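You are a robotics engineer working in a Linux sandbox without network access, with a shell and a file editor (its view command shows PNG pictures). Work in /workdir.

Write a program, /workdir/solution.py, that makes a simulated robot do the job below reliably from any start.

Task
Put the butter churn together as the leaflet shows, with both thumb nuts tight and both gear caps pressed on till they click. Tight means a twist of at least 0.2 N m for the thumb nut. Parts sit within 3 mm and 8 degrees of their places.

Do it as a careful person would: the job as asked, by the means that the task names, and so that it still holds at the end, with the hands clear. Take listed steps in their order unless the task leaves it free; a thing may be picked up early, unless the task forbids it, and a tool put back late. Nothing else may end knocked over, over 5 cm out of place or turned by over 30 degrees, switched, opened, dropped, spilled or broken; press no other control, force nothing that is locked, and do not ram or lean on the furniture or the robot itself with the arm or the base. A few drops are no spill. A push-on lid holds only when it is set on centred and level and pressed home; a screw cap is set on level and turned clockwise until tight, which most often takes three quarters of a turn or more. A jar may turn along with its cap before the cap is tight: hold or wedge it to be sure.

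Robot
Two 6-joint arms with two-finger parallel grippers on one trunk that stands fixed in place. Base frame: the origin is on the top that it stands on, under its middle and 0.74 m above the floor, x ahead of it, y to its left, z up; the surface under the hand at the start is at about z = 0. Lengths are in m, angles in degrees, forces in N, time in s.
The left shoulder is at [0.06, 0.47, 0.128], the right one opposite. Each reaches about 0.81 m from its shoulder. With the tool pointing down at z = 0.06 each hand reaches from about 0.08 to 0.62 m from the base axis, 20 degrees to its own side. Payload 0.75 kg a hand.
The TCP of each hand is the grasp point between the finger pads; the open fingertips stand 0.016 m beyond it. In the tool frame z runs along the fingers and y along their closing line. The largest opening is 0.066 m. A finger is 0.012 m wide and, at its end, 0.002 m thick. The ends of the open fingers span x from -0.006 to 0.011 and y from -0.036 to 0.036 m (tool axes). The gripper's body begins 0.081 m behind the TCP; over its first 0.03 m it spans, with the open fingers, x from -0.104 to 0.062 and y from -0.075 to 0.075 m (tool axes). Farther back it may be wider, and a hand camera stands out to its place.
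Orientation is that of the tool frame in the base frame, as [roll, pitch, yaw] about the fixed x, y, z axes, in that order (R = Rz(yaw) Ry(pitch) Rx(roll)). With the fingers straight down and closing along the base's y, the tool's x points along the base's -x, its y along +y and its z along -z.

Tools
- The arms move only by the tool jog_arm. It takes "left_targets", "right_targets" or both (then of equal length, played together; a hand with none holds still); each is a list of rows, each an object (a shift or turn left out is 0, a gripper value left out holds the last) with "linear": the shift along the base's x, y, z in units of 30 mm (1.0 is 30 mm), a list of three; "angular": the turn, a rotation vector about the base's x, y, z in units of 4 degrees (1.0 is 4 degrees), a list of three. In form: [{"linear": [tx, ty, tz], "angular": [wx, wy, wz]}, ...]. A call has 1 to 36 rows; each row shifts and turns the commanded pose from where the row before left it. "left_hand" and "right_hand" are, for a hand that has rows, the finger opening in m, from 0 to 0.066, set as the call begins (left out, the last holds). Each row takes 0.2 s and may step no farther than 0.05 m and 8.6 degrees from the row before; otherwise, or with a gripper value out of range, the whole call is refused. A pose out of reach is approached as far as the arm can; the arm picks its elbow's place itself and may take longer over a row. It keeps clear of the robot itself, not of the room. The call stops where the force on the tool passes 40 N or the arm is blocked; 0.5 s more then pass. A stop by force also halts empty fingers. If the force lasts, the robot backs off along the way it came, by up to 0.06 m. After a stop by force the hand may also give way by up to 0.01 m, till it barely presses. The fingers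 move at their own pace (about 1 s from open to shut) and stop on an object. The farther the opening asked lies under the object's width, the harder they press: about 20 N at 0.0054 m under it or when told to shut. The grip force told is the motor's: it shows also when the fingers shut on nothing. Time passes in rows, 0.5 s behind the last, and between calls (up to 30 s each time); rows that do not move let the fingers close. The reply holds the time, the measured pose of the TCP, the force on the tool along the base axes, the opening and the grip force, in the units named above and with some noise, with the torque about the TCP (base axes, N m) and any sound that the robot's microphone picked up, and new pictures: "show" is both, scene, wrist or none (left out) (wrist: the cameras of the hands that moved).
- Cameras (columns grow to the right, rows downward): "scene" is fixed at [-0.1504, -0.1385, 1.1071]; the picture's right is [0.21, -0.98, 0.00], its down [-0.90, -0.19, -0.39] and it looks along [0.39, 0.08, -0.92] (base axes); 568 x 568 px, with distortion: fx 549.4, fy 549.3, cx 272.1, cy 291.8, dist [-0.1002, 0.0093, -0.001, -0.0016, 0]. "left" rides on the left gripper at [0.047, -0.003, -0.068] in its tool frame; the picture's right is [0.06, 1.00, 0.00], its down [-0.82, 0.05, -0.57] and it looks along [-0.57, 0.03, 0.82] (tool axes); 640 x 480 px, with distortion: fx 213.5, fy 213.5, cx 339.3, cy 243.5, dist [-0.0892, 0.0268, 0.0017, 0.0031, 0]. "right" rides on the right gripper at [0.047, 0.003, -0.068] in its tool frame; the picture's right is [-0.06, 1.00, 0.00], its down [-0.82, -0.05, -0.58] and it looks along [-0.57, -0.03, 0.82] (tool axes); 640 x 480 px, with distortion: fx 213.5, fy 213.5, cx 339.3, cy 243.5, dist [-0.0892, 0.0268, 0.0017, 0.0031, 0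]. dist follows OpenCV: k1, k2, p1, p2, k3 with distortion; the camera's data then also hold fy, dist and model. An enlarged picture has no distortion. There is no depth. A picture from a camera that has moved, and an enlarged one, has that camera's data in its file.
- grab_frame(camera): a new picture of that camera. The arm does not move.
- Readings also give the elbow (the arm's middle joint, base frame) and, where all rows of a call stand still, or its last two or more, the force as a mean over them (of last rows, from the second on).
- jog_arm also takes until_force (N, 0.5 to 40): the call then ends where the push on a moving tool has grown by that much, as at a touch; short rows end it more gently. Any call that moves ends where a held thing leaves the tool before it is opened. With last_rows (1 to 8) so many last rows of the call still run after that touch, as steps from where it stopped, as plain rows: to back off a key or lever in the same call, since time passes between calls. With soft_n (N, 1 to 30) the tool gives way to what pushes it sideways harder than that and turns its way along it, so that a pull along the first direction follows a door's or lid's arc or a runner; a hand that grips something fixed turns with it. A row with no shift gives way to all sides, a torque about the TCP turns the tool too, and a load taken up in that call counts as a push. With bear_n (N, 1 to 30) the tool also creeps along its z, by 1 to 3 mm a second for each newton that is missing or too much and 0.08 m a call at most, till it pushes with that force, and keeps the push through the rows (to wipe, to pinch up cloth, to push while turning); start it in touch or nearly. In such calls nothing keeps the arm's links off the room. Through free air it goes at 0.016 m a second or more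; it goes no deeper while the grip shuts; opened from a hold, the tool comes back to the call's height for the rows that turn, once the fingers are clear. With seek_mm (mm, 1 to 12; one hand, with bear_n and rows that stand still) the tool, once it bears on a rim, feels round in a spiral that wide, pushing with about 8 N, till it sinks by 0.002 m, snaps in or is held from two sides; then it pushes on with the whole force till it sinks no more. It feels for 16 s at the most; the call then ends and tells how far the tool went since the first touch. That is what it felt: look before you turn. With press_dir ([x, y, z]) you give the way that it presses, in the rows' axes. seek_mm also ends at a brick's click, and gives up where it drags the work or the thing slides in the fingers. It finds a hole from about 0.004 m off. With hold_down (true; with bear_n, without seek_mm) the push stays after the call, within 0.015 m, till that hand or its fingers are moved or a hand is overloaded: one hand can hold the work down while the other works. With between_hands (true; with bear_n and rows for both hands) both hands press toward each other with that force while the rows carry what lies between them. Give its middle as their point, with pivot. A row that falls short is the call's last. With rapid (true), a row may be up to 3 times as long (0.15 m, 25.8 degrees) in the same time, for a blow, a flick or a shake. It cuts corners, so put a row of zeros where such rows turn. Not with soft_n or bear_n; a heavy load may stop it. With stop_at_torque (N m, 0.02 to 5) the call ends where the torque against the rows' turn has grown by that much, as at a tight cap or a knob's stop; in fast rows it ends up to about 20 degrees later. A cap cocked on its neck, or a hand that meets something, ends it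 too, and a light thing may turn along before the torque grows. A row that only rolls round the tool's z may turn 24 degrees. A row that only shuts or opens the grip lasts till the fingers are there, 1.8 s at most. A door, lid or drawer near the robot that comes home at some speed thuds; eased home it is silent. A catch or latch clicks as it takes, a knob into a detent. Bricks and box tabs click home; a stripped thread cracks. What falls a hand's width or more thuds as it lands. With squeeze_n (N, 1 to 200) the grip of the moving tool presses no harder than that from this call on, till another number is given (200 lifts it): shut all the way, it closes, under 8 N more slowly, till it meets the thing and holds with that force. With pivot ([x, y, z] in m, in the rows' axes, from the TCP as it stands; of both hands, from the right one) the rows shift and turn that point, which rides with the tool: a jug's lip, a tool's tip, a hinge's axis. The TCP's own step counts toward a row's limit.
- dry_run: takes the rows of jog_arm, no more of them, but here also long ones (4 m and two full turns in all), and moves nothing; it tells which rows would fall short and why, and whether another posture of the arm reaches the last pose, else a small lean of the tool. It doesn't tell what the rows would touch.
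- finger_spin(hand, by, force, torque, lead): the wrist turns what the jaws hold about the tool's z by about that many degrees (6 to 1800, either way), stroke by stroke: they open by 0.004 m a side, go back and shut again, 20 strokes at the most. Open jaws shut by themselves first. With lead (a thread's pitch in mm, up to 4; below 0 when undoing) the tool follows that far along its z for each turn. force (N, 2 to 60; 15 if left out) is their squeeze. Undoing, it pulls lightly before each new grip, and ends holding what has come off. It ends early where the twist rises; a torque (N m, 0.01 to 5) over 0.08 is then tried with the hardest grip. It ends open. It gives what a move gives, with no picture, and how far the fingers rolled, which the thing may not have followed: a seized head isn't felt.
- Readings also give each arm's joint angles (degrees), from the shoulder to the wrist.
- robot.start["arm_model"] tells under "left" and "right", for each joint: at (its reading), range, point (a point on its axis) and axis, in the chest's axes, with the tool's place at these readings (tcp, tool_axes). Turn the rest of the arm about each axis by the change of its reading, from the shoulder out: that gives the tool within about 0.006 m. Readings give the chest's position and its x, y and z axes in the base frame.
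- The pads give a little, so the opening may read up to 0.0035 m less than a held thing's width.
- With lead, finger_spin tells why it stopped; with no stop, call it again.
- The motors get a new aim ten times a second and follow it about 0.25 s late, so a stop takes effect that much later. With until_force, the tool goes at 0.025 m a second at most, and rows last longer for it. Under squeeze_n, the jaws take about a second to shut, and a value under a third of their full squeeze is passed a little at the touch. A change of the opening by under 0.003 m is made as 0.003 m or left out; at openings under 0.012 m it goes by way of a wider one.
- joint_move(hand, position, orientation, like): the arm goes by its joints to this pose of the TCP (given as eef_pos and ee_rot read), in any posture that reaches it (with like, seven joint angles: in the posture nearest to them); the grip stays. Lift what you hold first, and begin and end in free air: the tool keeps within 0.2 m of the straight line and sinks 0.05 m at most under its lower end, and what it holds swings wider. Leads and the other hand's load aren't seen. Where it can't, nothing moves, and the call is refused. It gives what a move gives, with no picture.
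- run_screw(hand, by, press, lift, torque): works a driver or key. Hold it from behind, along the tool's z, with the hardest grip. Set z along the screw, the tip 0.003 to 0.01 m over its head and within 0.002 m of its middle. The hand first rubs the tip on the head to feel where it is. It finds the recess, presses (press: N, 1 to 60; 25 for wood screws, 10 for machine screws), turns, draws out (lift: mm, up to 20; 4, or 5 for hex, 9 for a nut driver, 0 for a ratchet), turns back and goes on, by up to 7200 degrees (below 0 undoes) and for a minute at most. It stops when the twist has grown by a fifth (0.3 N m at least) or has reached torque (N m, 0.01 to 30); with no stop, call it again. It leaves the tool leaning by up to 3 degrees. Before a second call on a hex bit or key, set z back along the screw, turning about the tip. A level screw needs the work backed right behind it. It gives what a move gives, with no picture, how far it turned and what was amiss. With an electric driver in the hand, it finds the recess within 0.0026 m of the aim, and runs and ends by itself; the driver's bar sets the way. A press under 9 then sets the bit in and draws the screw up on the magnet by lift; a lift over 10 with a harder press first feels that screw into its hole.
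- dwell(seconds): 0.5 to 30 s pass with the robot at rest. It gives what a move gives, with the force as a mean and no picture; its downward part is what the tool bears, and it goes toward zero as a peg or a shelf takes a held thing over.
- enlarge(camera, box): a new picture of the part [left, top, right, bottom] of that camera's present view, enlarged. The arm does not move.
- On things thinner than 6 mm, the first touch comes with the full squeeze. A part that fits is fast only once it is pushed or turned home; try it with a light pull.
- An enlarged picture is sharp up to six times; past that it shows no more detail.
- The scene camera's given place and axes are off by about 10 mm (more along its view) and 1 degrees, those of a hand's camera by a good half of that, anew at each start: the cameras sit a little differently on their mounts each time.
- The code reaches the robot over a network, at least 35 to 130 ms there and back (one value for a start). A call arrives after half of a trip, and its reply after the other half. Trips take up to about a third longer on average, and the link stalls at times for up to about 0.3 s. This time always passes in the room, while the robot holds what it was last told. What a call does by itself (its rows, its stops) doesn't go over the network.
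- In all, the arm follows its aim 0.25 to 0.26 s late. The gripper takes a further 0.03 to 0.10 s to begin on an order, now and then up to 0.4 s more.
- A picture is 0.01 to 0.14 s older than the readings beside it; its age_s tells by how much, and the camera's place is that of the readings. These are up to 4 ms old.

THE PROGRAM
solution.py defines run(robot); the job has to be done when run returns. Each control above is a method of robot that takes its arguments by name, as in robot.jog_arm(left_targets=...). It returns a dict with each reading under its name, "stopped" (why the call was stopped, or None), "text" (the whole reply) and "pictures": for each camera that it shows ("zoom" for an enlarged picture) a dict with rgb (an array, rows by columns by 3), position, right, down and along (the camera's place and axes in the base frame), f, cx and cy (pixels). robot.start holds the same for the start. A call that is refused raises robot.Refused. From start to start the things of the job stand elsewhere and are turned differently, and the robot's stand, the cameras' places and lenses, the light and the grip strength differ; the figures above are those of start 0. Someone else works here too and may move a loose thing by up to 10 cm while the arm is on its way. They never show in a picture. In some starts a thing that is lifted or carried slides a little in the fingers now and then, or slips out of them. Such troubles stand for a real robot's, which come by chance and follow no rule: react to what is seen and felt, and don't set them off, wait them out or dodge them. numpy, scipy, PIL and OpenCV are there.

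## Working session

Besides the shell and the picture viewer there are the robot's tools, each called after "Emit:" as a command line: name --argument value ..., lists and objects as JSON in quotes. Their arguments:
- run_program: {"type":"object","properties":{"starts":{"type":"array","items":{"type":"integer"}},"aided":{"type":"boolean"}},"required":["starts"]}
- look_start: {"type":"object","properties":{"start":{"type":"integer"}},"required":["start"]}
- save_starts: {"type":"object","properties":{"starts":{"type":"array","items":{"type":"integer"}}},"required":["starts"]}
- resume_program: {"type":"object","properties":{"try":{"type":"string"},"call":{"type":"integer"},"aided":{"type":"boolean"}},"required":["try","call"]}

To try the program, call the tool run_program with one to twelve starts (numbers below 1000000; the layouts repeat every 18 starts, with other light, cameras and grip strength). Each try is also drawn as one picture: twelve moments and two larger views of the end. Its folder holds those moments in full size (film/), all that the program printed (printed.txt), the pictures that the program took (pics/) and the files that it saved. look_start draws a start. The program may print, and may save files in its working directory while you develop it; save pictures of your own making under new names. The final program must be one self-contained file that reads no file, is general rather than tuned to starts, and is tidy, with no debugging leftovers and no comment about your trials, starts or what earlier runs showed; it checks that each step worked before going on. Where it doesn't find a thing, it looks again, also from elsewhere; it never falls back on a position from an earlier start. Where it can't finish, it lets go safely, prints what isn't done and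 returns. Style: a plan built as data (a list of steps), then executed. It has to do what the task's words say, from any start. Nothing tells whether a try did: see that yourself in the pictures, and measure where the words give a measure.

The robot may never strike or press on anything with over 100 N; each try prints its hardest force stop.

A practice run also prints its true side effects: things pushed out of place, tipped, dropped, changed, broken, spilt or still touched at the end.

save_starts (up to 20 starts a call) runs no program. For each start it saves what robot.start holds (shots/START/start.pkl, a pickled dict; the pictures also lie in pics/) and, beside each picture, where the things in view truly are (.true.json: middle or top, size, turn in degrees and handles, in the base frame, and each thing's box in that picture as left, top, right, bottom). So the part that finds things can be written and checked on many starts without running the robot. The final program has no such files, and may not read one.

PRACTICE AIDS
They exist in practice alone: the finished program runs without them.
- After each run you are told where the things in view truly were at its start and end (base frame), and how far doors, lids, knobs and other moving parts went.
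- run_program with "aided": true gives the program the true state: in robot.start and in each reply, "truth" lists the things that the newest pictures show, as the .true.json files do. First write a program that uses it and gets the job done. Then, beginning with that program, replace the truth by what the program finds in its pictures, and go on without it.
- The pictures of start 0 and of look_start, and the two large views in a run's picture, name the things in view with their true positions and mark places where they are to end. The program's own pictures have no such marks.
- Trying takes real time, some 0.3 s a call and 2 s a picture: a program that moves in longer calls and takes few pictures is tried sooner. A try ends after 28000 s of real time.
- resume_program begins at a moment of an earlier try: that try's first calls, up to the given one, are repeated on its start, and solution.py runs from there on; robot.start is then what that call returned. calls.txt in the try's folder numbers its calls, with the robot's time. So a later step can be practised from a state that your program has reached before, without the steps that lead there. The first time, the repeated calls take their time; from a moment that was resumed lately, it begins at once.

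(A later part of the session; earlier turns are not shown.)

```bash
cd /workdir && cat src/30_parts.py src/40_arm.py src/50_calibrate.py
```

```text
# ---------------------------------------------------------------- the gripper and the things

FINGER_EDGE = [(15.19, 14.67, -14), (9.15, 1.49, 16), (9.15, -0.08, 16), (-0.85, -0.08, 16), (-11.43, 2.89, -14)]
FINGER = [(16, (-0.85, 9.15), (-0.08, 1.49)), (-14, (-11.43, 15.19), (2.89, 14.67)), (-36, (-20, 20), (5, 25)),
          (-50, (-28, 30), (6, 29)), (-78, (-28, 30), (6, 29))]
GRIPPER_BODY = [Hull([*product((-24, 24), (-77, 77), [-76]), *product((-35, 35), (-77, 77), [-100, -114])]),
                Hull(product((24, 64), (-13, 13), (-100, -68))),
                Hull(product((-118, -35), (-24, 24), (-148, -99))),
                Hull(product((-38, 38), (-38, 38), (-225, -112)))]
ARM_LINK = Hull(product((-20, 320), (-35, 35), (-35, 35)))


def finger_points(points, opening):
    return [(np.array(points) + Y * opening / 2) * [1, side, 1] for side in (1, -1)]


@lru_cache(maxsize=None)
def fingers(opening):
    levels = [list(product(xs, ys, [z])) for z, xs, ys in FINGER]
    return [Hull(points) for part in (levels[:3], levels[2:]) for points in finger_points(sum(part, []), opening)]


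def finger_edges(opening):
    left, right = finger_points(FINGER_EDGE, opening)
    return Shape(1.0).wire(left).wire(right)


BOARD_HEIGHT = 12.0
BOARD_SIZES = {"dasher board": (260, 240), "lid board": (260, 280)}
BOARDS = {name: Shape(5).prism([rectangle(*size)], 0, BOARD_HEIGHT, 2) for name, size in BOARD_SIZES.items()}

PLATE_SIZE, PLATE_TOP, BEARING_TOP, JAR_TOP, STUD_TOP, POST_SPAN = (200, 140), 17.5, 46.0, 120.0, 144.0, 78.0
LID_THICKNESS, AXLE, BOSS_TOP = 6.7, (0, 55), 15.2


def stand_shape():
    bearing = Shape(1.5).turned([(12, 24, 0, 0.3), (12, BEARING_TOP, 0.5)], [(4.8, 24), (4.8, BEARING_TOP - 2.6), (7.4, BEARING_TOP)])
    post = Shape(2).turned([(9, PLATE_TOP), (9, 22), (5.4, 22), (5.4, JAR_TOP - 1), (2.6, JAR_TOP - 1), (2.6, STUD_TOP, 1)])
    jar = Shape(5).turned([(59.8, PLATE_TOP), (59.8, JAR_TOP)], [(56.7, 22), (56.7, JAR_TOP)], solid=False)
    return (Shape(5).prism([rectangle(*PLATE_SIZE)], 0, PLATE_TOP, 2.5).joined(bearing, weight=2).joined(jar, weight=0.4)
            .joined(post, shift(POST_SPAN)).joined(post, shift(-POST_SPAN)))


def shaft_shape():
    return (Shape(1.5).turned([(4, 0, 1.5), (4, 20), (10.5, 20), (10.5, 24)]).prism([rectangle(7.9, 7.9)], 24, 85)
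            .turned([(4, 85), (4, 108.6, 0.5)]).prism([rectangle(5.3, 5.3)], 108.6, 122).turned([(2.2, 122), (2.2, 130, 1.5)]))


def paddle_shape():
    shape = Shape(2.5).prism([polar(12.1, np.arange(24) * 15), rectangle(8.7, 8.7)[::-1]], 0, 22)
    for quarter in range(4):
        shape = shape.joined(Shape(2.5).prism([rectangle(38, 7) + [27, 0]], 0, 22, 1), turn(Z, 90 * quarter))
    return shape


def spacer_shape():
    return Shape(1.5).turned([(11.4, 0, 0, 0), (12, 0.6), (12, 13.4), (11.4, 14, 0, 0.3)], [(6.2, 0), (6.2, 13), (7.2, 14)])


def lid_shape():
    top = LID_THICKNESS
    shape = Shape(3).turned([(63, 0), (63, top, 0.7)], [(8.5, 0), (8.5, top - 0.8), (9.3, top)])
    for x in (POST_SPAN, -POST_SPAN):
        ear = Shape(2).turned([(13.5, 0), (13.5, top, 0.5)], [(3.7, 0), (3.7, top - 1), (4.7, top)], at=(x, 0))
        shape = shape.joined(ear.prism([rectangle(14, 23) + [x - np.sign(x) * 14, 0]], 0, top - 0.3))
    knob = Shape(2).turned([(10, top), (10, top + 8, 0, 0), (11, top + 8, 0, 0), (11, 29.5, 3)], at=(0, -40))
    axle = Shape(1).turned([(8, top), (8, BOSS_TOP), (4.9, BOSS_TOP), (4.9, 28, 1), (2.2, 28), (2.2, 38, 1)], at=AXLE)
    return shape.joined(knob).joined(axle)


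def nut_shape():
    flutes = polar(np.tile([13.55, 12.7], 24), np.arange(48) * 7.5)
    return (Shape(1.5).prism([flutes, polar(3.5, -np.arange(24) * 15)], 2.5, 13.05, upright=False)
            .turned([(4.5, 14, 0, 0), (4.6, 14.01, 0, 0)], [(3.5, 13), (4.5, 14)], solid=False)
            .turned([(8, 0), (8, 2.4, 0, 0)], [(3.5, 0, 0, 0), (3.5, 2.4, 0, 0)]))


def bushing_shape():
    return Shape(1.5).turned([(8, 0, 0.5), (8, 8.5, 0, 0), (12.5, 8.5), (12.5, 15.5), (12, 16, 0, 0.3)],
                             [(4.3, 0), (4.3, 15.3), (5, 16)])


def wheel_shape():
    teeth = toothed(32, [(37.2, 1.97), (40, 1.66), (42.35, 0.65)])
    disc = Shape(2.5).prism([teeth, polar(5.3, -np.arange(24) * 15)], 0, 12, upright=False)
    handle = Shape(2).turned([(5.5, 12), (5.5, 17, 0, 0), (8.5, 20, 2), (9.1, 46, 4)], at=(27.5, 0))
    return handle.joined(disc, turn(Z, 360 / 64))


def gear_shape():
    teeth = toothed(12, [(12.2, 1.93), (15.08, 1.54), (17.27, 0.62)])
    return Shape(1.5).prism([teeth, rectangle(5.94, 5.94)[::-1]], 0, 12, upright=False)


def cap_shape():
    return Shape(1.0).turned([(8.35, 0, 0.5), (8.35, 11), (4.9, 14)])


@dataclass(eq=False)
class Kind:
    """A kind of part, with its origin under its middle. It fits the same after a turn by `period`
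    degrees (0: any turn), and its finest pattern repeats after `ripple` degrees. It is pinched at
    `grip`, where it is `width` wide, from one of the `azimuths`, with the point `pad` of the tool."""

    name: str
    shape: Shape
    period: float = 0
    ripple: float = 0
    grip: tuple = (0, 0, 7)
    width: float = 0
    azimuths: tuple = tuple(range(0, 360, 15))
    pad: tuple = (3, 0, 13)

    def __post_init__(self):
        self.balls = self.shape.balls()
        points = self.balls[:, :3]
        rims = self.shape.edges[self.shape.edges[:, 6:12].any(1)]
        self.height = np.max(rims[:, 2] + rims[:, 12])
        self.radius = np.linalg.norm(points[:, :2], axis=1).max()
        self.middle = self.height / 2 * Z
        self.size = np.hypot(self.radius, self.height / 2)
        self.hull = Hull(points[np.argmax(points @ unit(list(product((-1, 0, 1), repeat=3))).T, 0)])


STAND = Kind("stand", stand_shape(), 180, 180)
STAND.balls = np.vstack([STAND.balls, [(*polar(58.3, angle), z, 2) for angle in range(0, 360, 8) for z in (45, 70, 95)]])
SHAFT = Kind("shaft", shaft_shape(), 90, 90, (0, 0, 102), 8)
PADDLE = Kind("paddle", paddle_shape(), 90, 90, (0, 0, 17), 24.2, (45, 135, 225, 315))
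SPACER = Kind("spacer", spacer_shape(), width=24)
LID = Kind("lid", lid_shape(), 360, 360, (0, -40, 18), 22, tuple(range(225, 330, 15)))
NUT = Kind("thumb nut", nut_shape(), 0, 15, (0, 0, 6), 26.5, pad=(0, 0, 13))
BUSHING = Kind("bushing", bushing_shape(), grip=(0, 0, 13), width=25)
WHEEL = Kind("crank wheel", wheel_shape(), 360, 11.25, (27.5, 0, 30), 18, tuple(range(-90, 105, 15)))
GEAR = Kind("small gear", gear_shape(), 90, 30, (0, 0, 6.5), 33.5, tuple(range(15, 360, 30)))
CAP = Kind("gear cap", cap_shape(), grip=(0, 0, 6.5), width=16.7)


# ---------------------------------------------------------------- arms

class Linkage:
    """An arm's geometry. Its six angles, in degrees, are waist, shoulder and elbow, then roll,
    pitch and spin of the wrist; all are zero when the arm points straight ahead."""

    TOOL = pose(axes=np.array([[0, 0, 1.0], [0, 1, 0], [-1, 0, 0]]))

    def __init__(self, model, chest_height):
        points = np.array(model["point"]) * 1000
        tcp = np.array(model["tcp"]) * 1000
        self.shoulder = points[1] + chest_height * Z
        self.upper, self.fore, self.hand = np.linalg.norm(np.diff([*points[[1, 3, 5]], tcp], axis=0), axis=1)
        start = self.angles(pose(tcp + chest_height * Z, np.array(model["tool_axes"]).T))
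        real = [0, 1, 3, 4, 5, 6]
        self.limits = np.array(model["range"])[real]
        self.limits[1:3] += (start - np.array(model["at"])[real])[1:3, None]

    def frames(self, angles):
        """The frames of upper arm, forearm and tool."""
        upper = pose(self.shoulder) @ turn(Z, angles[0]) @ turn(Y, angles[1])
        fore = upper @ shift(x=self.upper) @ turn(Y, angles[2]) @ turn(X, angles[3])
        wrist = fore @ shift(x=self.fore) @ turn(Y, angles[4]) @ turn(X, angles[5])
        return upper, fore, wrist @ shift(x=self.hand) @ self.TOOL

    def tool(self, angles):
        return self.frames(angles)[2]

    def angles(self, tool):
        x, y, z = tool[:3, 3] - self.hand * tool[:3, 2] - self.shoulder
        bend = np.arccos(np.clip((x * x + y * y + z * z - self.upper ** 2 - self.fore ** 2)
                                 / (2 * self.upper * self.fore), -1, 1))
        rise = np.arctan2(z, np.hypot(x, y)) + np.arctan2(self.fore * np.sin(bend), self.upper + self.fore * np.cos(bend))
        waist = np.arctan2(y, x)
        rest = (rotation(waist * Z) @ rotation((bend - rise) * Y)).T @ tool[:3, :3] @ self.TOOL[:3, :3].T
        return np.degrees([waist, -rise, bend, np.arctan2(rest[1, 0], -rest[2, 0]),
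                           np.arccos(np.clip(rest[0, 0], -1, 1)), np.arctan2(rest[0, 1], rest[0, 2])])

    def slack(self, angles):
        """How many degrees the arm is from a joint's end, from full stretch and from a straight wrist."""
        return min(np.min(angles - self.limits[:, 0]), np.min(self.limits[:, 1] - angles),
                   (angles[2] - 12) / 2, angles[4] - 12, 100 - abs(angles[3]))


class Arm:
    """One arm with its hand camera. Poses are true ones unless they are called readings."""

    def __init__(self, robot, name):
        self.robot, self.name = robot, name
        self.linkage = Linkage(robot.start["arm_model"][name], round(1000 * robot.start["chest position"][2]))
        self.offsets = np.zeros(6)
        self.flange = np.eye(4)
        self.lens = View(robot.start["pictures"][name])
        self.note(robot.start)
        self.mount = self.told_mount = inverse(self.reading) @ self.lens.frame
        self.jaws = self.opening
        self.load = None

    def note(self, reply):
        position, angles, force = (np.array(reply[f"{self.name}_{key}"]) for key in ("eef_pos", "ee_rot", "wrist_force"))
        self.reading = pose(1000 * position, Rotation.from_euler("xyz", angles, degrees=True).as_matrix())
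        self.force = force
        self.opening = 1000 * reply[f"{self.name}_opening"]
        self.reply = reply
        return reply

    def true(self, reading):
        return self.linkage.tool(self.linkage.angles(reading) + self.offsets) @ self.flange

    def angles(self, tool):
        """The angles that the motors read when the tool truly is at that pose."""
        return self.linkage.angles(tool @ inverse(self.flange)) - self.offsets

    def told(self, tool):
        return self.linkage.tool(self.angles(tool))

    @property
    def tool(self):
        return self.true(self.reading)

    def slack(self, tool):
        return self.linkage.slack(self.angles(tool))

    def raised(self, tool, height, inward=0.0):
        """That pose at least so high, and drawn toward the shoulder as asked or as reach demands."""
        home = (self.linkage.shoulder - tool[:3, 3]) * [1, 1, 0]
        inward = min(inward, max(np.linalg.norm(home) - 220, 0))
        for extra in range(0, 200, 10):
            result = pose(max(height - tool[2, 3], 0) * Z + (inward + extra) * unit(home)) @ tool
            if self.slack(result) > min(3, self.slack(tool) - 0.01):
                return result
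        return tool

    def sweep(self, first, last):
        """Joint angles from first to last, in steps that a row can take."""
        shares = np.linspace(0, 1, 7)
        tools = [self.linkage.tool(first + share * (last - first)) for share in shares]
        count = int(6 * max(max(gap(a, b) / 36, np.degrees(np.linalg.norm(difference(a, b)[3:])) / 7.5)
                            for a, b in zip(tools, tools[1:]))) + 1
        return [first + (last - first) * (i + 1) / count for i in range(count)]

    def play(self, steps, jaws=None, **options):
        """Moves the command by the steps, one for each row: a shift and a rotation vector in base axes."""
        if jaws is not None:
            self.jaws = float(np.clip(jaws, 0, 66))
            options[f"{self.name}_hand"] = self.jaws / 1000
        rows = [{"linear": (step[:3] / 30).tolist(), "angular": (np.degrees(step[3:]) / 4).tolist()} for step in np.array(steps)]
        for first in range(0, len(rows), 36):
            if self.note(self.robot.jog_arm(**{f"{self.name}_targets": rows[first:first + 36]}, **options))["stopped"]:
                break
        return self.reply

    def follow(self, readings, jaws=None, **options):
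        return self.play([change(*pair) for pair in zip([self.reading] + readings, readings)], jaws, **options)

    def go(self, goal, stride=20.0, **options):
        """Moves straight toward the goal, by as much as the tool is short of it."""
        return self.follow(between(self.reading, self.told(goal), stride), **options)

    def nudge(self, way, twist=(0, 0, 0)):
        return self.play([np.r_[way, twist]])

    def hold(self, rows, **options):
        return self.play(np.zeros((rows, 6)), **options)

    def grip(self, jaws, **options):
        """Opens or shuts the fingers and waits for them."""
        return self.hold(2 + int(abs(jaws - self.opening) / 15), jaws=jaws, **options)

    def picture(self, around=None, radius=0.0):
        """A new picture, if asked enlarged to a ball round that point."""
        if around is None:
            picture = self.robot.grab_frame(camera=self.name)["pictures"][self.name]
        else:
            self.lens.frame = self.tool @ self.mount
            half = np.clip(radius * self.lens.scale(around), 40, 230) * np.array([4 / 3, 1])
            size = np.array([self.lens.width, self.lens.height])
            middle = np.clip(self.lens.project(around), half, size - half)
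            box = np.r_[middle - half, middle + half].round().astype(int).tolist()
            picture = self.robot.enlarge(camera=self.name, box=box)["pictures"]["zoom"]
        view = View(picture)
        view.arm, view.reading = self, view.frame @ inverse(self.told_mount)
        view.screens = self.screens(self.posed(view).tool)
        return view

    def screens(self, tool):
        """What rides with the hand and hides things from its camera."""
        load = [(self.load.kind.shape, tool @ self.load.grip)] if self.load else []
        return [(finger, tool) for finger in fingers(round(self.opening))] + load

    def foreseen(self, tool):
        """The camera's view from that pose, without a picture."""
        view = copy(self.lens)
        view.frame, view.screens = tool @ self.mount, self.screens(tool)
        return view

    def posed(self, view):
        view.tool = self.true(view.reading)
        view.frame = view.tool @ self.mount
        return view


def gap(first, second):
    return np.linalg.norm(first[:3, 3] - second[:3, 3])


def change(start, end):
    """The shift and the rotation vector, in base axes, from one pose to another."""
    return np.r_[end[:3, 3] - start[:3, 3], rotation_vector(end[:3, :3] @ start[:3, :3].T)]


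def between(start, end, stride):
    """Poses along the straight way, the end included."""
    way, spin = np.split(change(start, end), 2)
    count = int(max(np.linalg.norm(way) / stride, np.degrees(np.linalg.norm(spin)) / 7)) + 1
    return [pose(start[:3, 3] + share * way, rotation(share * spin) @ start[:3, :3])
            for share in np.arange(1, count + 1) / count]


def upright(position, azimuth=0.0, lean=0.0):
    """A tool pose with the fingers down. The camera looks toward the azimuth; a lean tips the
    fingers that way too."""
    return pose(position) @ turn(Z, azimuth) @ turn(Y, 180 - lean)


# ---------------------------------------------------------------- calibration

class Map:
    """A grid over the table's top."""

    def __init__(self, low, high, pitch):
        self.low, self.pitch = np.array(low, float), pitch
        self.points = np.stack(np.meshgrid(*(np.arange(a, b, pitch) for a, b in zip(low, high)), indexing="ij"), -1)

    def sample(self, view, image, height):
        """The image laid out on the grid at that height, and where the view really shows it."""
        points = np.dstack([self.points, np.full(self.points.shape[:2], height)])
        pixels = view.project(points).astype(np.float32)
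        ahead = unit(points - view.eye) @ view.frame[:3, 2] > 0.5
        free = cv2.remap(view.free, pixels, None, cv2.INTER_NEAREST) > 0
        return cv2.remap(image, pixels, None, cv2.INTER_LINEAR), ahead & free

    def stencil(self, shape, reach):
        """A function of x and y, sampled at this grid's pitch."""
        steps = np.arange(-(reach // self.pitch), reach // self.pitch + 1) * self.pitch
        return shape(np.stack(np.meshgrid(steps, steps, indexing="ij"), -1)).astype(np.float32)


def locate_camera(arm):
    """Finds how the camera sits on the hand from its view of the fingers."""
    view = arm.picture(apply(arm.tool, (5, 0, 0)), 48)
    view.frame = arm.told_mount
    edges = finger_edges(arm.opening)
    guesses = [np.eye(4)] + [place for _, place in slide(view, edges, np.eye(4), 12, keep=2)]
    best = max((fit([view], edges, guess, firmness(8, 8, 3, 3), (24, 14, 9, 6, 4, 3, 2)) for guess in guesses),
               key=lambda found: found.score)
    arm.mount = inverse(best.place) @ arm.told_mount
    return best


def board_view(view):
    """The view with the boards in white on black; the red lid counts as hiding them."""
    image = view.blurred(1.0)
    red, green, blue = np.moveaxis(image, 2, 0)
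    light = image.mean(2)
    mask = (light < 0.6 * np.percentile(light[view.free > 0], 75)) & (red > 1.12 * green) & (red > 1.2 * blue)
    mask = cv2.morphologyEx(mask.astype(np.uint8), cv2.MORPH_OPEN, np.ones((5, 5)))
    mask = cv2.morphologyEx(mask, cv2.MORPH_CLOSE, np.ones((9, 9)))
    result = view.showing(np.dstack([200 * mask] * 3))
    result.free = view.free * cv2.erode((red < 2.5 * green + 15).astype(np.uint8), np.ones((13, 13)))
    return result


def guess_boards(views):
    """The two boards' rough places: the dasher board is the one farther left."""
    table = Map((20, -760), (600, 600), 8)
    votes, looks = np.zeros((2, *table.points.shape[:2]), np.float32)
    for view in views:
        mask, seen = table.sample(view, view.rgb[..., 0], BOARD_HEIGHT)
        votes += seen * (mask / 100 - 1)
        looks += seen
    scores = {}
    for spin in range(-130, -49, 5):
        def square(points):
            reach = np.abs(points @ turn(Z, spin)[:2, :2]).max(-1)
            return (reach < 120) - 1.0 * ((reach > 140) & (reach < 165))
        scores[spin] = cv2.filter2D(votes / (looks + 0.5), -1, table.stencil(square, 240), borderType=cv2.BORDER_CONSTANT)
    spins, scores = list(scores), np.array(list(scores.values()))
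    places = []
    for _ in BOARDS:
        spin, *cell = np.unravel_index(scores.argmax(), scores.shape)
        middle = table.points[tuple(cell)]
        places.append(shift(*middle) @ turn(Z, spins[spin]))
        scores[:, np.linalg.norm(table.points - middle, axis=2) < 250] = -np.inf
    return dict(zip(BOARDS, sorted(places, key=lambda place: -place[1, 3])))


def calibrate(arms, views):
    """Finds the offsets of both arms' joints together with the boards' places, so that the
    boards' edges fit in all views. Gives those places and how well they fit."""
    masks = [board_view(view) for view in views]
    guesses = guess_boards(masks)
    spread = np.r_[[1.5, 0.7, 0.7, 3, 1.5, 3, 0.3, 0.3, 0.3, 0.15, 0.15, 0.15] * 2, [40, 40, 8] * 2]

    def arrange(values):
        for arm, own in zip(arms, values[:24].reshape(2, 12)):
            arm.offsets, arm.flange = own[:6], pose(own[6:9], rotation(np.radians(own[9:])))
        boards = [guess @ shift(x, y) @ turn(Z, spin) for guess, (x, y, spin) in zip(guesses.values(), values[24:].reshape(2, 3))]
        return boards, [view.arm.true(view.reading) @ view.arm.mount for view in views]

    values = np.zeros(len(spread))
    for reach in (40, 40, 28, 20, 14, 14, 10, 10, 8, 6, 5, 4, 3, 3, 2.5, 2.5):
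        nudged = [arrange(values + step) for step in 1e-3 * np.eye(len(values))]
        boards, cameras = arrange(values)
        matrix, pull, scores = np.diag(spread ** -2.0), -values / spread ** 2, []
        for (i, view), (j, shape) in product(enumerate(masks if reach > 7 else views), enumerate(BOARDS.values())):
            view.frame = cameras[i]
            trace = Trace(view, shape, boards[j], limit=200)
            if len(trace.points) < 10:
                continue
            width = 0.4 * reach
            gaps, trust, best = trace.search(reach).pulls(boards[j], width)
            slopes = trace.jacobian(boards[j]) @ np.array(
                [difference(boards[j], cameras[i] @ inverse(c[i]) @ b[j]) * 1e3 for b, c in nudged]).T
            weighted = slopes.T * trace.weight * trace.contour * trust / (9 * width ** 2)
            matrix, pull = matrix + weighted @ slopes, pull + weighted @ gaps
            scores.extend(best[trace.contour])
        values += np.linalg.solve(matrix, pull)
    boards, _ = arrange(values)
    for view in views:
        view.arm.posed(view)
    return dict(zip(BOARDS, boards)), float(np.mean(scores))
```

```bash
cd /workdir && cat src/60_scene.py src/70_measure.py src/75_ways.py src/80_hands.py src/90_job.py
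```

```text
# ---------------------------------------------------------------- the table and the ways over it

@dataclass(eq=False)
class Thing:
    """A part. While an arm holds it, `grip` is its pose in that arm's tool frame."""

    kind: Kind
    place: np.ndarray
    grip: np.ndarray = None
    fitted: bool = False
    misses: dict = field(default_factory=dict)

    @property
    def middle(self):
        return apply(self.place, self.kind.middle)

    @property
    def tilt(self):
        return angle_between(self.place[:3, 2], Z)


def placed(frame, balls):
    return np.c_[apply(frame, balls[:, :3]), balls[:, 3]]


BOARD_BALLS = {name: shape.balls() for name, shape in BOARDS.items()}
LEAFLET_BALLS = np.array([(0.454 * up + 6, y, 0.891 * up, 8) for up in range(0, 300, 14) for y in range(-210, 211, 15)])
ROBOT_BALLS = np.array([(0, 0, z, 60 if z < 60 else 35) for z in range(0, 500, 20)]
                       + [(60 + x, side * 470 + y, z, 10) for side in (1, -1) for radius, z in ((98, 10), (60, 45), (60, 70))
                          for x, y in polar(radius, np.arange(0, 360, 8))])


class Scene:
    """What is known of the table: the fixed things, the parts and the arms."""

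    def __init__(self, robot):
        self.robot = robot
        self.arms = [Arm(robot, "left"), Arm(robot, "right")]
        self.boards = {}
        self.leaflet = None
        self.things = []

    def fitted(self, kind=None):
        return [thing for thing in self.things if thing.fitted and kind in (None, thing.kind)]

    def obstacles(self, *without):
        balls = [ROBOT_BALLS] + [placed(place, BOARD_BALLS[name]) for name, place in self.boards.items()]
        if self.leaflet is not None:
            balls.append(placed(self.leaflet, LEAFLET_BALLS))
        return np.vstack(balls + [placed(thing.place, thing.kind.balls) for thing in self.things
                                  if thing.grip is None and thing not in without])

    def ground(self, points):
        """The height of the table, board or plate under the points."""
        heights = np.zeros(np.shape(points)[:-1])
        slabs = [(place, BOARD_SIZES[name], BOARD_HEIGHT) for name, place in self.boards.items()]
        for place, size, top in slabs + [(stand.place, PLATE_SIZE, PLATE_TOP) for stand in self.fitted(STAND)]:
            heights[np.all(np.abs(apply(inverse(place), points)[..., :2]) < np.array(size) / 2, -1)] = top
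        return heights

    def room(self, hulls, frame, obstacles):
        """How far those solids are from the nearest obstacle or from the ground."""
        corners = apply(frame, np.vstack([hull.corners for hull in hulls]))
        near = obstacles[np.all((obstacles[:, :3] > corners.min(0) - 70) & (obstacles[:, :3] < corners.max(0) + 70), 1)]
        local = apply(inverse(frame), near[:, :3])
        return min(np.min(corners[:, 2] - self.ground(corners)),
                   *(np.min(hull.distance(local) - near[:, 3], initial=40) for hull in hulls))

    def body_room(self, arm, tool, obstacles):
        upper, fore, _ = arm.linkage.frames(arm.angles(tool))
        tall = obstacles[obstacles[:, 2] > 90]
        return min(self.room(GRIPPER_BODY, tool, obstacles), *(self.room([ARM_LINK], link, tall) for link in (upper, fore)))

    def travel_room(self, arm, tool, obstacles):
        rooms = [self.body_room(arm, tool, obstacles), self.room(fingers(round(max(arm.opening, arm.jaws))), tool, obstacles)]
        rooms += [self.room([arm.load.kind.hull], tool @ arm.load.grip, obstacles)] if arm.load else []
        return min(rooms)

    def route(self, arm, goal):
        """The lowest way to the goal that keeps clear of everything, as legs of joint angles."""
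        obstacles = self.obstacles()
        ends = [arm.tool, goal]
        rooms = [self.travel_room(arm, end, obstacles) for end in ends]
        best, best_margin = None, -np.inf
        for height, inward in product((0, 80, 120, 160, 200, 240, 280, 310), (0, 90)):
            high = [arm.raised(end, height, inward) for end in ends]
            stops = [arm.angles(end) for end in (ends[0], *high, goal)]
            legs = [arm.sweep(first, last) for first, last in zip(stops, stops[1:]) if np.abs(last - first).max() > 0.01]
            margin = np.inf
            for angles in sum(legs, []):
                tool = arm.linkage.tool(angles + arm.offsets)
                needed = min(25, *(room + 0.2 * gap(tool, end) - 2 for room, end in zip(rooms, ends)))
                margin = min(margin, self.travel_room(arm, tool, obstacles) - needed)
                if margin < min(best_margin, 0):
                    break
            if margin > best_margin:
                best, best_margin = legs, margin
            if margin >= 0:
                break
        return best

    def travel(self, arm, goal, jaws=None):
        if jaws is not None:
            arm.jaws = jaws
        arm.follow([arm.linkage.tool(angles) for leg in self.route(arm, goal) for angles in leg + leg[-1:]] or [arm.reading], jaws)
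        if arm.reply["stopped"] or gap(arm.tool, goal) > 30:
            raise Setback(f"the {arm.name} arm was stopped on its way")


# ---------------------------------------------------------------- close looks

FINE = (16, 10, 7, 5, 3)


def merit(found):
    return found.score * found.count / (found.count + 8)


def best_fit(views, shape, guesses, prior, reach, screens=()):
    """The best of the fits from each guess and from its likeliest shifts."""
    starts = [(guess, guess) for guess in guesses]
    starts += [(guess, place) for guess in guesses for _, place in slide(views[0], shape, guess, reach, screens, keep=2)]
    rough = [(fit(views, shape, place, prior, FINE[:2], screens, guess), guess) for guess, place in starts]
    rough.sort(key=lambda pair: -merit(pair[0]))
    return max((fit(views, shape, found.place, prior, FINE[2:], screens, guess) for found, guess in rough[:4]), key=merit)


def spun(kind, place):
    """The place, and those near it that a fit could not tell from it by itself."""
    return [place @ turn(Z, spin) for spin in ((0, -kind.ripple / 3, kind.ripple / 3) if 0 < kind.ripple < 45 else (0,))]


def stereo(scene, arm, base, shape, place, point, radius):
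    """Takes two pictures of the shape round that point, from those poses near `base` that tell most."""
    obstacles, options = scene.obstacles(), []
    for offset in [(0, 0), *polar(22, np.arange(4) * 90), *polar(45, np.arange(8) * 45 + 22), *polar(75, np.arange(8) * 45)]:
        tools = (shift(*offset, up) @ base for up in (0, 20, 45, 80))
        tool = next((t for t in tools if arm.slack(t) > 2 and scene.travel_room(arm, t, obstacles) > 17), None)
        trace = tool is not None and Trace(arm.foreseen(tool), shape, place, limit=250)
        if trace and len(trace.points):
            near = np.exp(-np.sum((apply(place, trace.points) - point) ** 2, 1) / radius ** 2)
            slopes = trace.jacobian(place)[:, :3]
            options.append((tool, (slopes.T * trace.weight * near) @ slopes + 1e-3 * np.eye(3)))
    if len(options) < 2:
        raise Setback("there is no place to look from")
    pair = min(combinations(options, 2), key=lambda two: np.trace(np.linalg.inv(two[0][1] + two[1][1])))
    views = []
    for tool, _ in sorted(pair, key=lambda option: -gap(option[0], base)):
        scene.travel(arm, tool)
        views.append(arm.picture(point, radius))
    return views[::-1]


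def measure_loose(scene, arm, thing, base):
    """Finds a loose part's exact place."""
    kind = thing.kind
    views = stereo(scene, arm, base, kind.shape, thing.place, thing.middle, 1.15 * kind.size + 14)
    found = best_fit(views, kind.shape, spun(kind, thing.place), firmness(10, 3, 3, 8), 16)
    if found.score < 0.35:
        raise Setback(f"the {kind.name} is not where it was")
    thing.place = found.place


def measure_load(arm):
    """Finds how the part sits in the fingers."""
    thing, kind = arm.load, arm.load.kind
    if arm.opening < kind.width - 5:
        raise Setback(f"the {kind.name} is not in the fingers")
    view = arm.picture(apply(arm.tool @ thing.grip, kind.middle), 1.3 * kind.size + 4)
    view.screens = [screen for screen in view.screens if screen[0] is not kind.shape]
    found = best_fit([view], kind.shape, [view.tool @ thing.grip], firmness(2, 2, 4, 5), 6)
    thing.place, thing.grip = found.place, inverse(view.tool) @ found.place


def churn_shape(scene):
    """All that is put together so far, in the stand's frame."""
    stand, *parts = scene.fitted()
    shape = STAND.shape
    for part in parts:
        within = inverse(stand.place) @ part.place
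        shape = shape.joined(part.kind.shape, pose(within[:3, 3]) @ turn(Z, heading(within)))
    return shape


def measure_churn(scene, views, screens=()):
    """Finds the place of the stand with all that is on it."""
    stand = scene.fitted(STAND)[0]
    found = best_fit(views, churn_shape(scene), [stand.place], firmness(4, 2, 0.3, 1.5), 8, screens)
    change = found.place @ inverse(stand.place)
    for thing in scene.fitted():
        thing.place = change @ thing.place
    return found


def measure_fitted(scene, views, thing, guesses, prior, reach):
    screens = [(other.kind.shape, other.place) for other in scene.fitted() if other is not thing]
    return best_fit(views, thing.kind.shape, guesses, prior, reach, screens)


# ---------------------------------------------------------------- choosing arm and grip

LEANS = (0, 10, -10, 20, -20, 30, -30, 40, -40, 50, -50, 70, -70, 90, -90)


@dataclass
class Way:
    """How a part is to be carried: `grip` is its pose in the tool frame, `end` where it is let go."""

    cost: float = np.inf
    arm: Arm = None
    grip: np.ndarray = None
    jaws: float = 0.0
    end: np.ndarray = None


def grips(kind):
    """All ways to hold that kind of part, each with its lean against the part's axis."""
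    for lean, azimuth in product(LEANS, kind.azimuths):
        point = kind.grip + 3 * abs(np.sin(np.radians(min(abs(lean), 50) * (abs(lean) < 60)))) * Z
        yield lean, pose(kind.pad) @ inverse(upright(point, azimuth, lean))


def slant(tool):
    return angle_between(tool[:3, 2], -Z)


class Planner:
    """Weighs the ways to take a part and to put it somewhere."""

    def __init__(self, scene, thing):
        self.scene, self.thing, self.kind = scene, thing, thing.kind
        self.obstacles = scene.obstacles(thing)
        self.known = {}

    def strain(self, arm, tool, rise, jaws):
        """What it costs to come down to that pose from `rise` mm above: little where the arm is far
        from its limits and from all obstacles."""
        key = (arm.name, rise, jaws, *np.round(tool[:3] * [20, 20, 20, 1]).ravel())
            tools = tool, shift(z=rise) @ tool
            slack = min(map(arm.slack, tools))
            body = slack > 2 and min(self.scene.body_room(arm, pose_, self.obstacles) for pose_ in tools)
            tips = body > 7 and self.scene.room(fingers(round(jaws)), tool, self.obstacles)
            twist = np.abs(arm.angles(tool)[[3, 5]]) @ [1 / 60, 1 / 120]
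            self.known[key] = 20 / slack + 30 / body + 3 / tips + twist + (slant(tool) / 20) ** 2 if tips > 0.8 else np.inf

    def best_end(self, arm, grip, ends):
        """The cheapest of the ends, which come as cost, place and height of the approach."""
        back = inverse(grip)
        return min(((cost + self.strain(arm, end @ back, rise, self.kind.width + 8), end) for cost, end, rise in ends),
                   key=lambda pair: pair[0], default=(np.inf, None))

    def best_way(self, start, ends_for, arms, limit=np.inf):
        """The cheapest way from that place to one of the ends that a grip allows."""
        kind, best = self.kind, Way(limit)
        options = [((lean / 20) ** 2 + 2 * (lean < 0), grip, start @ inverse(grip)) for lean, grip in grips(kind)]
        for (cost, grip, tool), arm in product(sorted(options, key=lambda o: o[0] + (slant(o[2]) / 20) ** 2), arms):
            if cost + (slant(tool) / 20) ** 2 + 3 > best.cost or slant(tool) > 55:
                continue
            cost += self.thing.misses.get((arm.name, round(grip[2, 2], 1)), 0)
            strain, jaws = min((self.strain(arm, tool, 40, kind.width + play) + 30 / play, kind.width + play) for play in (16, 9))
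            if cost + strain + 2 < best.cost and self.scene.room(fingers(round(jaws)), tool, placed(start, kind.balls)) > 0.8:
                last, end = self.best_end(arm, grip, ends_for(grip))
                if cost + strain + last < best.cost:
                    best = Way(cost + strain + last, arm, grip, jaws, end)
        return best

    def spots(self, seat):
        """Bare places on the table or a board, those best for a change of grip first."""
        scene, radius = self.scene, self.kind.radius
        sides = [place[1, 3] for place in scene.boards.values()]
        points = Map((120, min(sides) - 60), (420, max(sides) + 60), 15).points.reshape(-1, 2)
        points = np.c_[points, scene.ground(np.c_[points, 0 * points[:, 0]])]
        tall = np.clip(self.obstacles[:, 2] - 30, 0, 100) * 0.4
        free = np.array([np.min(np.linalg.norm(self.obstacles[:, :2] - p[:2], axis=1) - self.obstacles[:, 3] - tall) for p in points])

        def effort(*places):
            return np.min([np.max(np.broadcast_arrays(*(np.linalg.norm((p - arm.linkage.shoulder)[..., :2], axis=-1) + extra
                                                        for p, extra in places), 520), 0) for arm in scene.arms], 0)

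        rating = (effort((self.thing.middle, 0), (points, 0)) + 2 * effort((points, 0), (seat[:3, 3], 30))
                  - np.minimum(free - radius, 45) + 0.05 * np.linalg.norm(points - self.thing.middle, axis=1))
        rating[(free < radius + 18) | (points[:, 2] > BOARD_HEIGHT)] = np.inf
        while np.isfinite(rating.min()):
            spot = points[rating.argmin()]
            rating[np.linalg.norm(points - spot, axis=1) < 40] = np.inf
            yield spot

    def ends_on(self, spot, grip):
        """Ways to set the part down there: upright or, where the grip forbids that, as nearly so as can be."""
        back = inverse(grip)
        for tip in (0, 20, 40, 65, 90):
            tipped = min((turn(back[:3, 1], sign * tip) for sign in (1, -1)), key=lambda place: slant(place @ back))
            if tip and (slant(back) < 40 or slant(tipped @ back) < 20):
                break
            x, y, _ = apply(tipped, self.kind.middle)
            resting = shift(-x, -y, -apply(tipped, self.kind.hull.corners)[:, 2].min()) @ tipped
            if slant(tipped @ back) < 56:
                yield from (((tip / 12) ** 2, pose(spot) @ turn(Z, spin) @ resting, 30) for spin in range(0, 360, 15))

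    def plan(self, seat, ends_for):
        """The best way to the seat and True, or a way to a spot from which the rest is easier and False."""
        start, arms = self.thing.place, self.scene.arms
        direct = self.best_way(start, ends_for, arms)
        best, total = None, direct.cost - 8
        for spot in islice(self.spots(seat), 4 * (direct.cost > 18)):
            onward = self.best_way(pose(spot), ends_for, arms, total - 5)
            first = self.best_way(start, lambda grip: self.ends_on(spot, grip), arms, total - onward.cost)
            if onward.arm and first.arm:
                best, total = first, first.cost + onward.cost
        if best is None and direct.arm is None:
            raise Setback(f"no hand can bring the {self.kind.name} to its place")
        return best or direct, best is None


# ---------------------------------------------------------------- taking and fitting

class Descent:
    """Lowers a tool on the plumb line through its goal. The arm is soft, so it has met something
    when it falls behind its command."""

    def __init__(self, arm, goal):
        self.arm, self.goal = arm, goal
        self.behind = 0.0

    @property
    def height(self):
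        return self.arm.tool[2, 3] - self.goal[2, 3]

    @property
    def astray(self):
        return np.linalg.norm(self.arm.tool[:2, 3] - self.goal[:2, 3])

    def step(self, down, steering=0.5):
        before, miss = self.height, change(self.arm.tool, self.goal)
        self.arm.nudge(np.r_[steering * miss[:2], -down], 0.5 * miss[3:] * (steering > 0))
        self.behind = max(0.0, self.behind + down - (before - self.height))
        if self.arm.reply["stopped"]:
            raise Setback("the hand was stopped on its way down")

    def approach(self, height, within):
        """Comes down through free air to that height, and at most `within` mm off the line."""
        for _ in range(3):
            for _ in range(16):
                room = self.height - height
                if room < 1.5 and self.astray < within or room < -1:
                    break
                self.step(np.clip(room / (1.5 if self.astray < within else 3), 0, 10), 0.6)
            self.behind = 0.0
            if self.astray < within:
                return
            self.arm.nudge(12 * Z)

    def sink(self, height, stride=3.0, steering=0.0, patience=8.0):
        """Goes on down to that height; False if something stops the tool first."""
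        force = self.arm.force[2]
        while self.height > height + 0.4:
            if self.behind > patience or self.arm.force[2] > force + patience:
                return False
            self.step(np.clip(self.height - height + 0.5, 1.5, stride), steering * (self.behind < 3))
            self.behind *= 0.9
        return True

    def ease(self):
        self.arm.nudge(self.behind * Z)
        self.behind = 0.0


def take(scene, thing, way):
    """Looks closely at the part, pinches it and lifts it."""
    arm, kind = way.arm, thing.kind
    top = apply(thing.place, kind.hull.corners)[:, 2].max()
    rise = top + 6 - apply(thing.place, kind.grip)[2]
    hover = shift(z=rise + 22) @ thing.place @ inverse(way.grip)
    scene.travel(arm, hover, 66)
    measure_loose(scene, arm, thing, hover)
    tool = thing.place @ inverse(way.grip)
    scene.travel(arm, shift(z=rise + 18) @ tool, way.jaws)
    descent = Descent(arm, tool)
    descent.approach(rise, 1.5)
    if not descent.sink(0.3, 6, 0.5) and descent.height > 3:
        raise Setback(f"the fingers met something beside the {kind.name}")
    descent.ease()
    thing.grip, arm.load = inverse(arm.tool) @ thing.place, thing
    arm.grip(0)
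    measure_load(arm)
    arm.go(shift(z=40) @ tool, 8)


def let_go(arm, rise):
    thing = arm.load
    thing.place = arm.tool @ thing.grip
    thing.grip = arm.load = None
    arm.grip(thing.kind.width + 8)
    arm.go(shift(z=rise) @ arm.tool, 12)


# ---------------------------------------------------------------- the job

@dataclass
class Step:
    """One part of the leaflet. It ends at `seat` in its host's frame, meets its guide `entry` mm
    above that, and may be let go up to `drop` mm above it, to slide home by its weight."""

    words: str
    kind: Kind
    host: Kind
    seat: tuple
    entry: float
    drop: float = 0

    def place(self, scene):
        """The seat, on the plumb line through the guide's mouth."""
        host = scene.fitted(self.host)[0].place
        return pose(apply(host, self.seat + self.entry * Z) - self.entry * Z) @ turn(Z, heading(host))

    def ends(self, seat, grip):
        if self.kind is NUT and (angle_between(grip[:3, 2], -Z) > 4 or np.hypot(*apply(grip, NUT.middle)[:2]) > 2):
            return []
        return [(drop / 8, shift(z=drop) @ seat @ turn(Z, spin), self.entry + 10 - drop)
                for spin in range(0, 360, self.kind.period or 15) for drop in {0, self.drop / 2, self.drop}]


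def park(scene, arm):
    goal = upright((240, np.sign(arm.linkage.shoulder[1]) * 540, 260))
    if gap(arm.tool, goal) > 30:
        scene.travel(arm, goal)


def set_down(scene, arm, end):
    scene.travel(arm, shift(z=30) @ end @ inverse(arm.load.grip))
    measure_load(arm)
    goal = end @ inverse(arm.load.grip)
    descent = Descent(arm, goal)
    descent.approach(8, 3)
    descent.sink(-2, patience=5)
    descent.ease()
    let_go(arm, arm.load.kind.height + 15)


def bring(scene, arm, step):
    """Brings the held part to just above its guide. Gives the tool's pose at the seat, and the height
    above that at which the part may be let go."""
    thing, seat = arm.load, step.place(scene)
    cost, end = Planner(scene, thing).best_end(arm, thing.grip, step.ends(seat, thing.grip))
    if cost == np.inf:
        raise Setback(f"the {thing.kind.name} sits askew in the fingers")
    within = inverse(seat) @ end
    spin, drop = pose(axes=within), within[2, 3]
    hover = arm.raised(seat @ spin @ inverse(thing.grip), 0)
    hover = arm.raised(hover, hover[2, 3] + step.entry + 22)
    scene.travel(arm, hover)
    measure_load(arm)
    stand, host = scene.fitted(STAND)[0], scene.fitted(step.host)[0]
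    views = stereo(scene, arm, hover, churn_shape(scene), stand.place, seat[:3, 3] + step.entry * Z, 95 if thing.kind is LID else 55)
    measure_churn(scene, views)
    if host is not stand:
        host.place = measure_fitted(scene, views, host, [host.place], firmness(0.5, 0.5, 0.5, 5 if host.kind is SHAFT else 0.5), 2).place
    seat = step.place(scene) @ spin
    scene.travel(arm, hover)
    measure_load(arm)
    goal = seat @ inverse(thing.grip)
    descent = Descent(arm, goal)
    descent.approach(step.entry + 3.5, 0.7)
    return descent, drop


PLAN = [
    Step("the shaft into the jar's bearing", SHAFT, STAND, (0, 0, BEARING_TOP - 20), 20),
    Step("a paddle onto the shaft", PADDLE, SHAFT, (0, 0, 24), 106, drop=28),
    Step("the spacer onto the shaft", SPACER, SHAFT, (0, 0, 46), 84, drop=24),
    Step("the other paddle onto the shaft", PADDLE, SHAFT, (0, 0, 60), 70, drop=12),
    Step("the lid onto the posts", LID, STAND, (0, 0, JAR_TOP), 36),
    Step("the left thumb nut onto its post", NUT, STAND, (-POST_SPAN, 0, JAR_TOP + LID_THICKNESS), 17.3),
    Step("the right thumb nut onto its post", NUT, STAND, (POST_SPAN, 0, JAR_TOP + LID_THICKNESS), 17.3),
    Step("the bushing into the lid", BUSHING, SHAFT, (0, 0, 92.2), 37.8),
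    Step("the crank wheel onto the lid's axle", WHEEL, LID, (*AXLE, BOSS_TOP), 22.8),
    Step("the small gear onto the shaft", GEAR, SHAFT, (0, 0, 108.6), 21.4),
    Step("a gear cap onto the shaft", CAP, SHAFT, (0, 0, 122), 8),
    Step("the other gear cap onto the axle", CAP, LID, (*AXLE, 28), 10),
]
```

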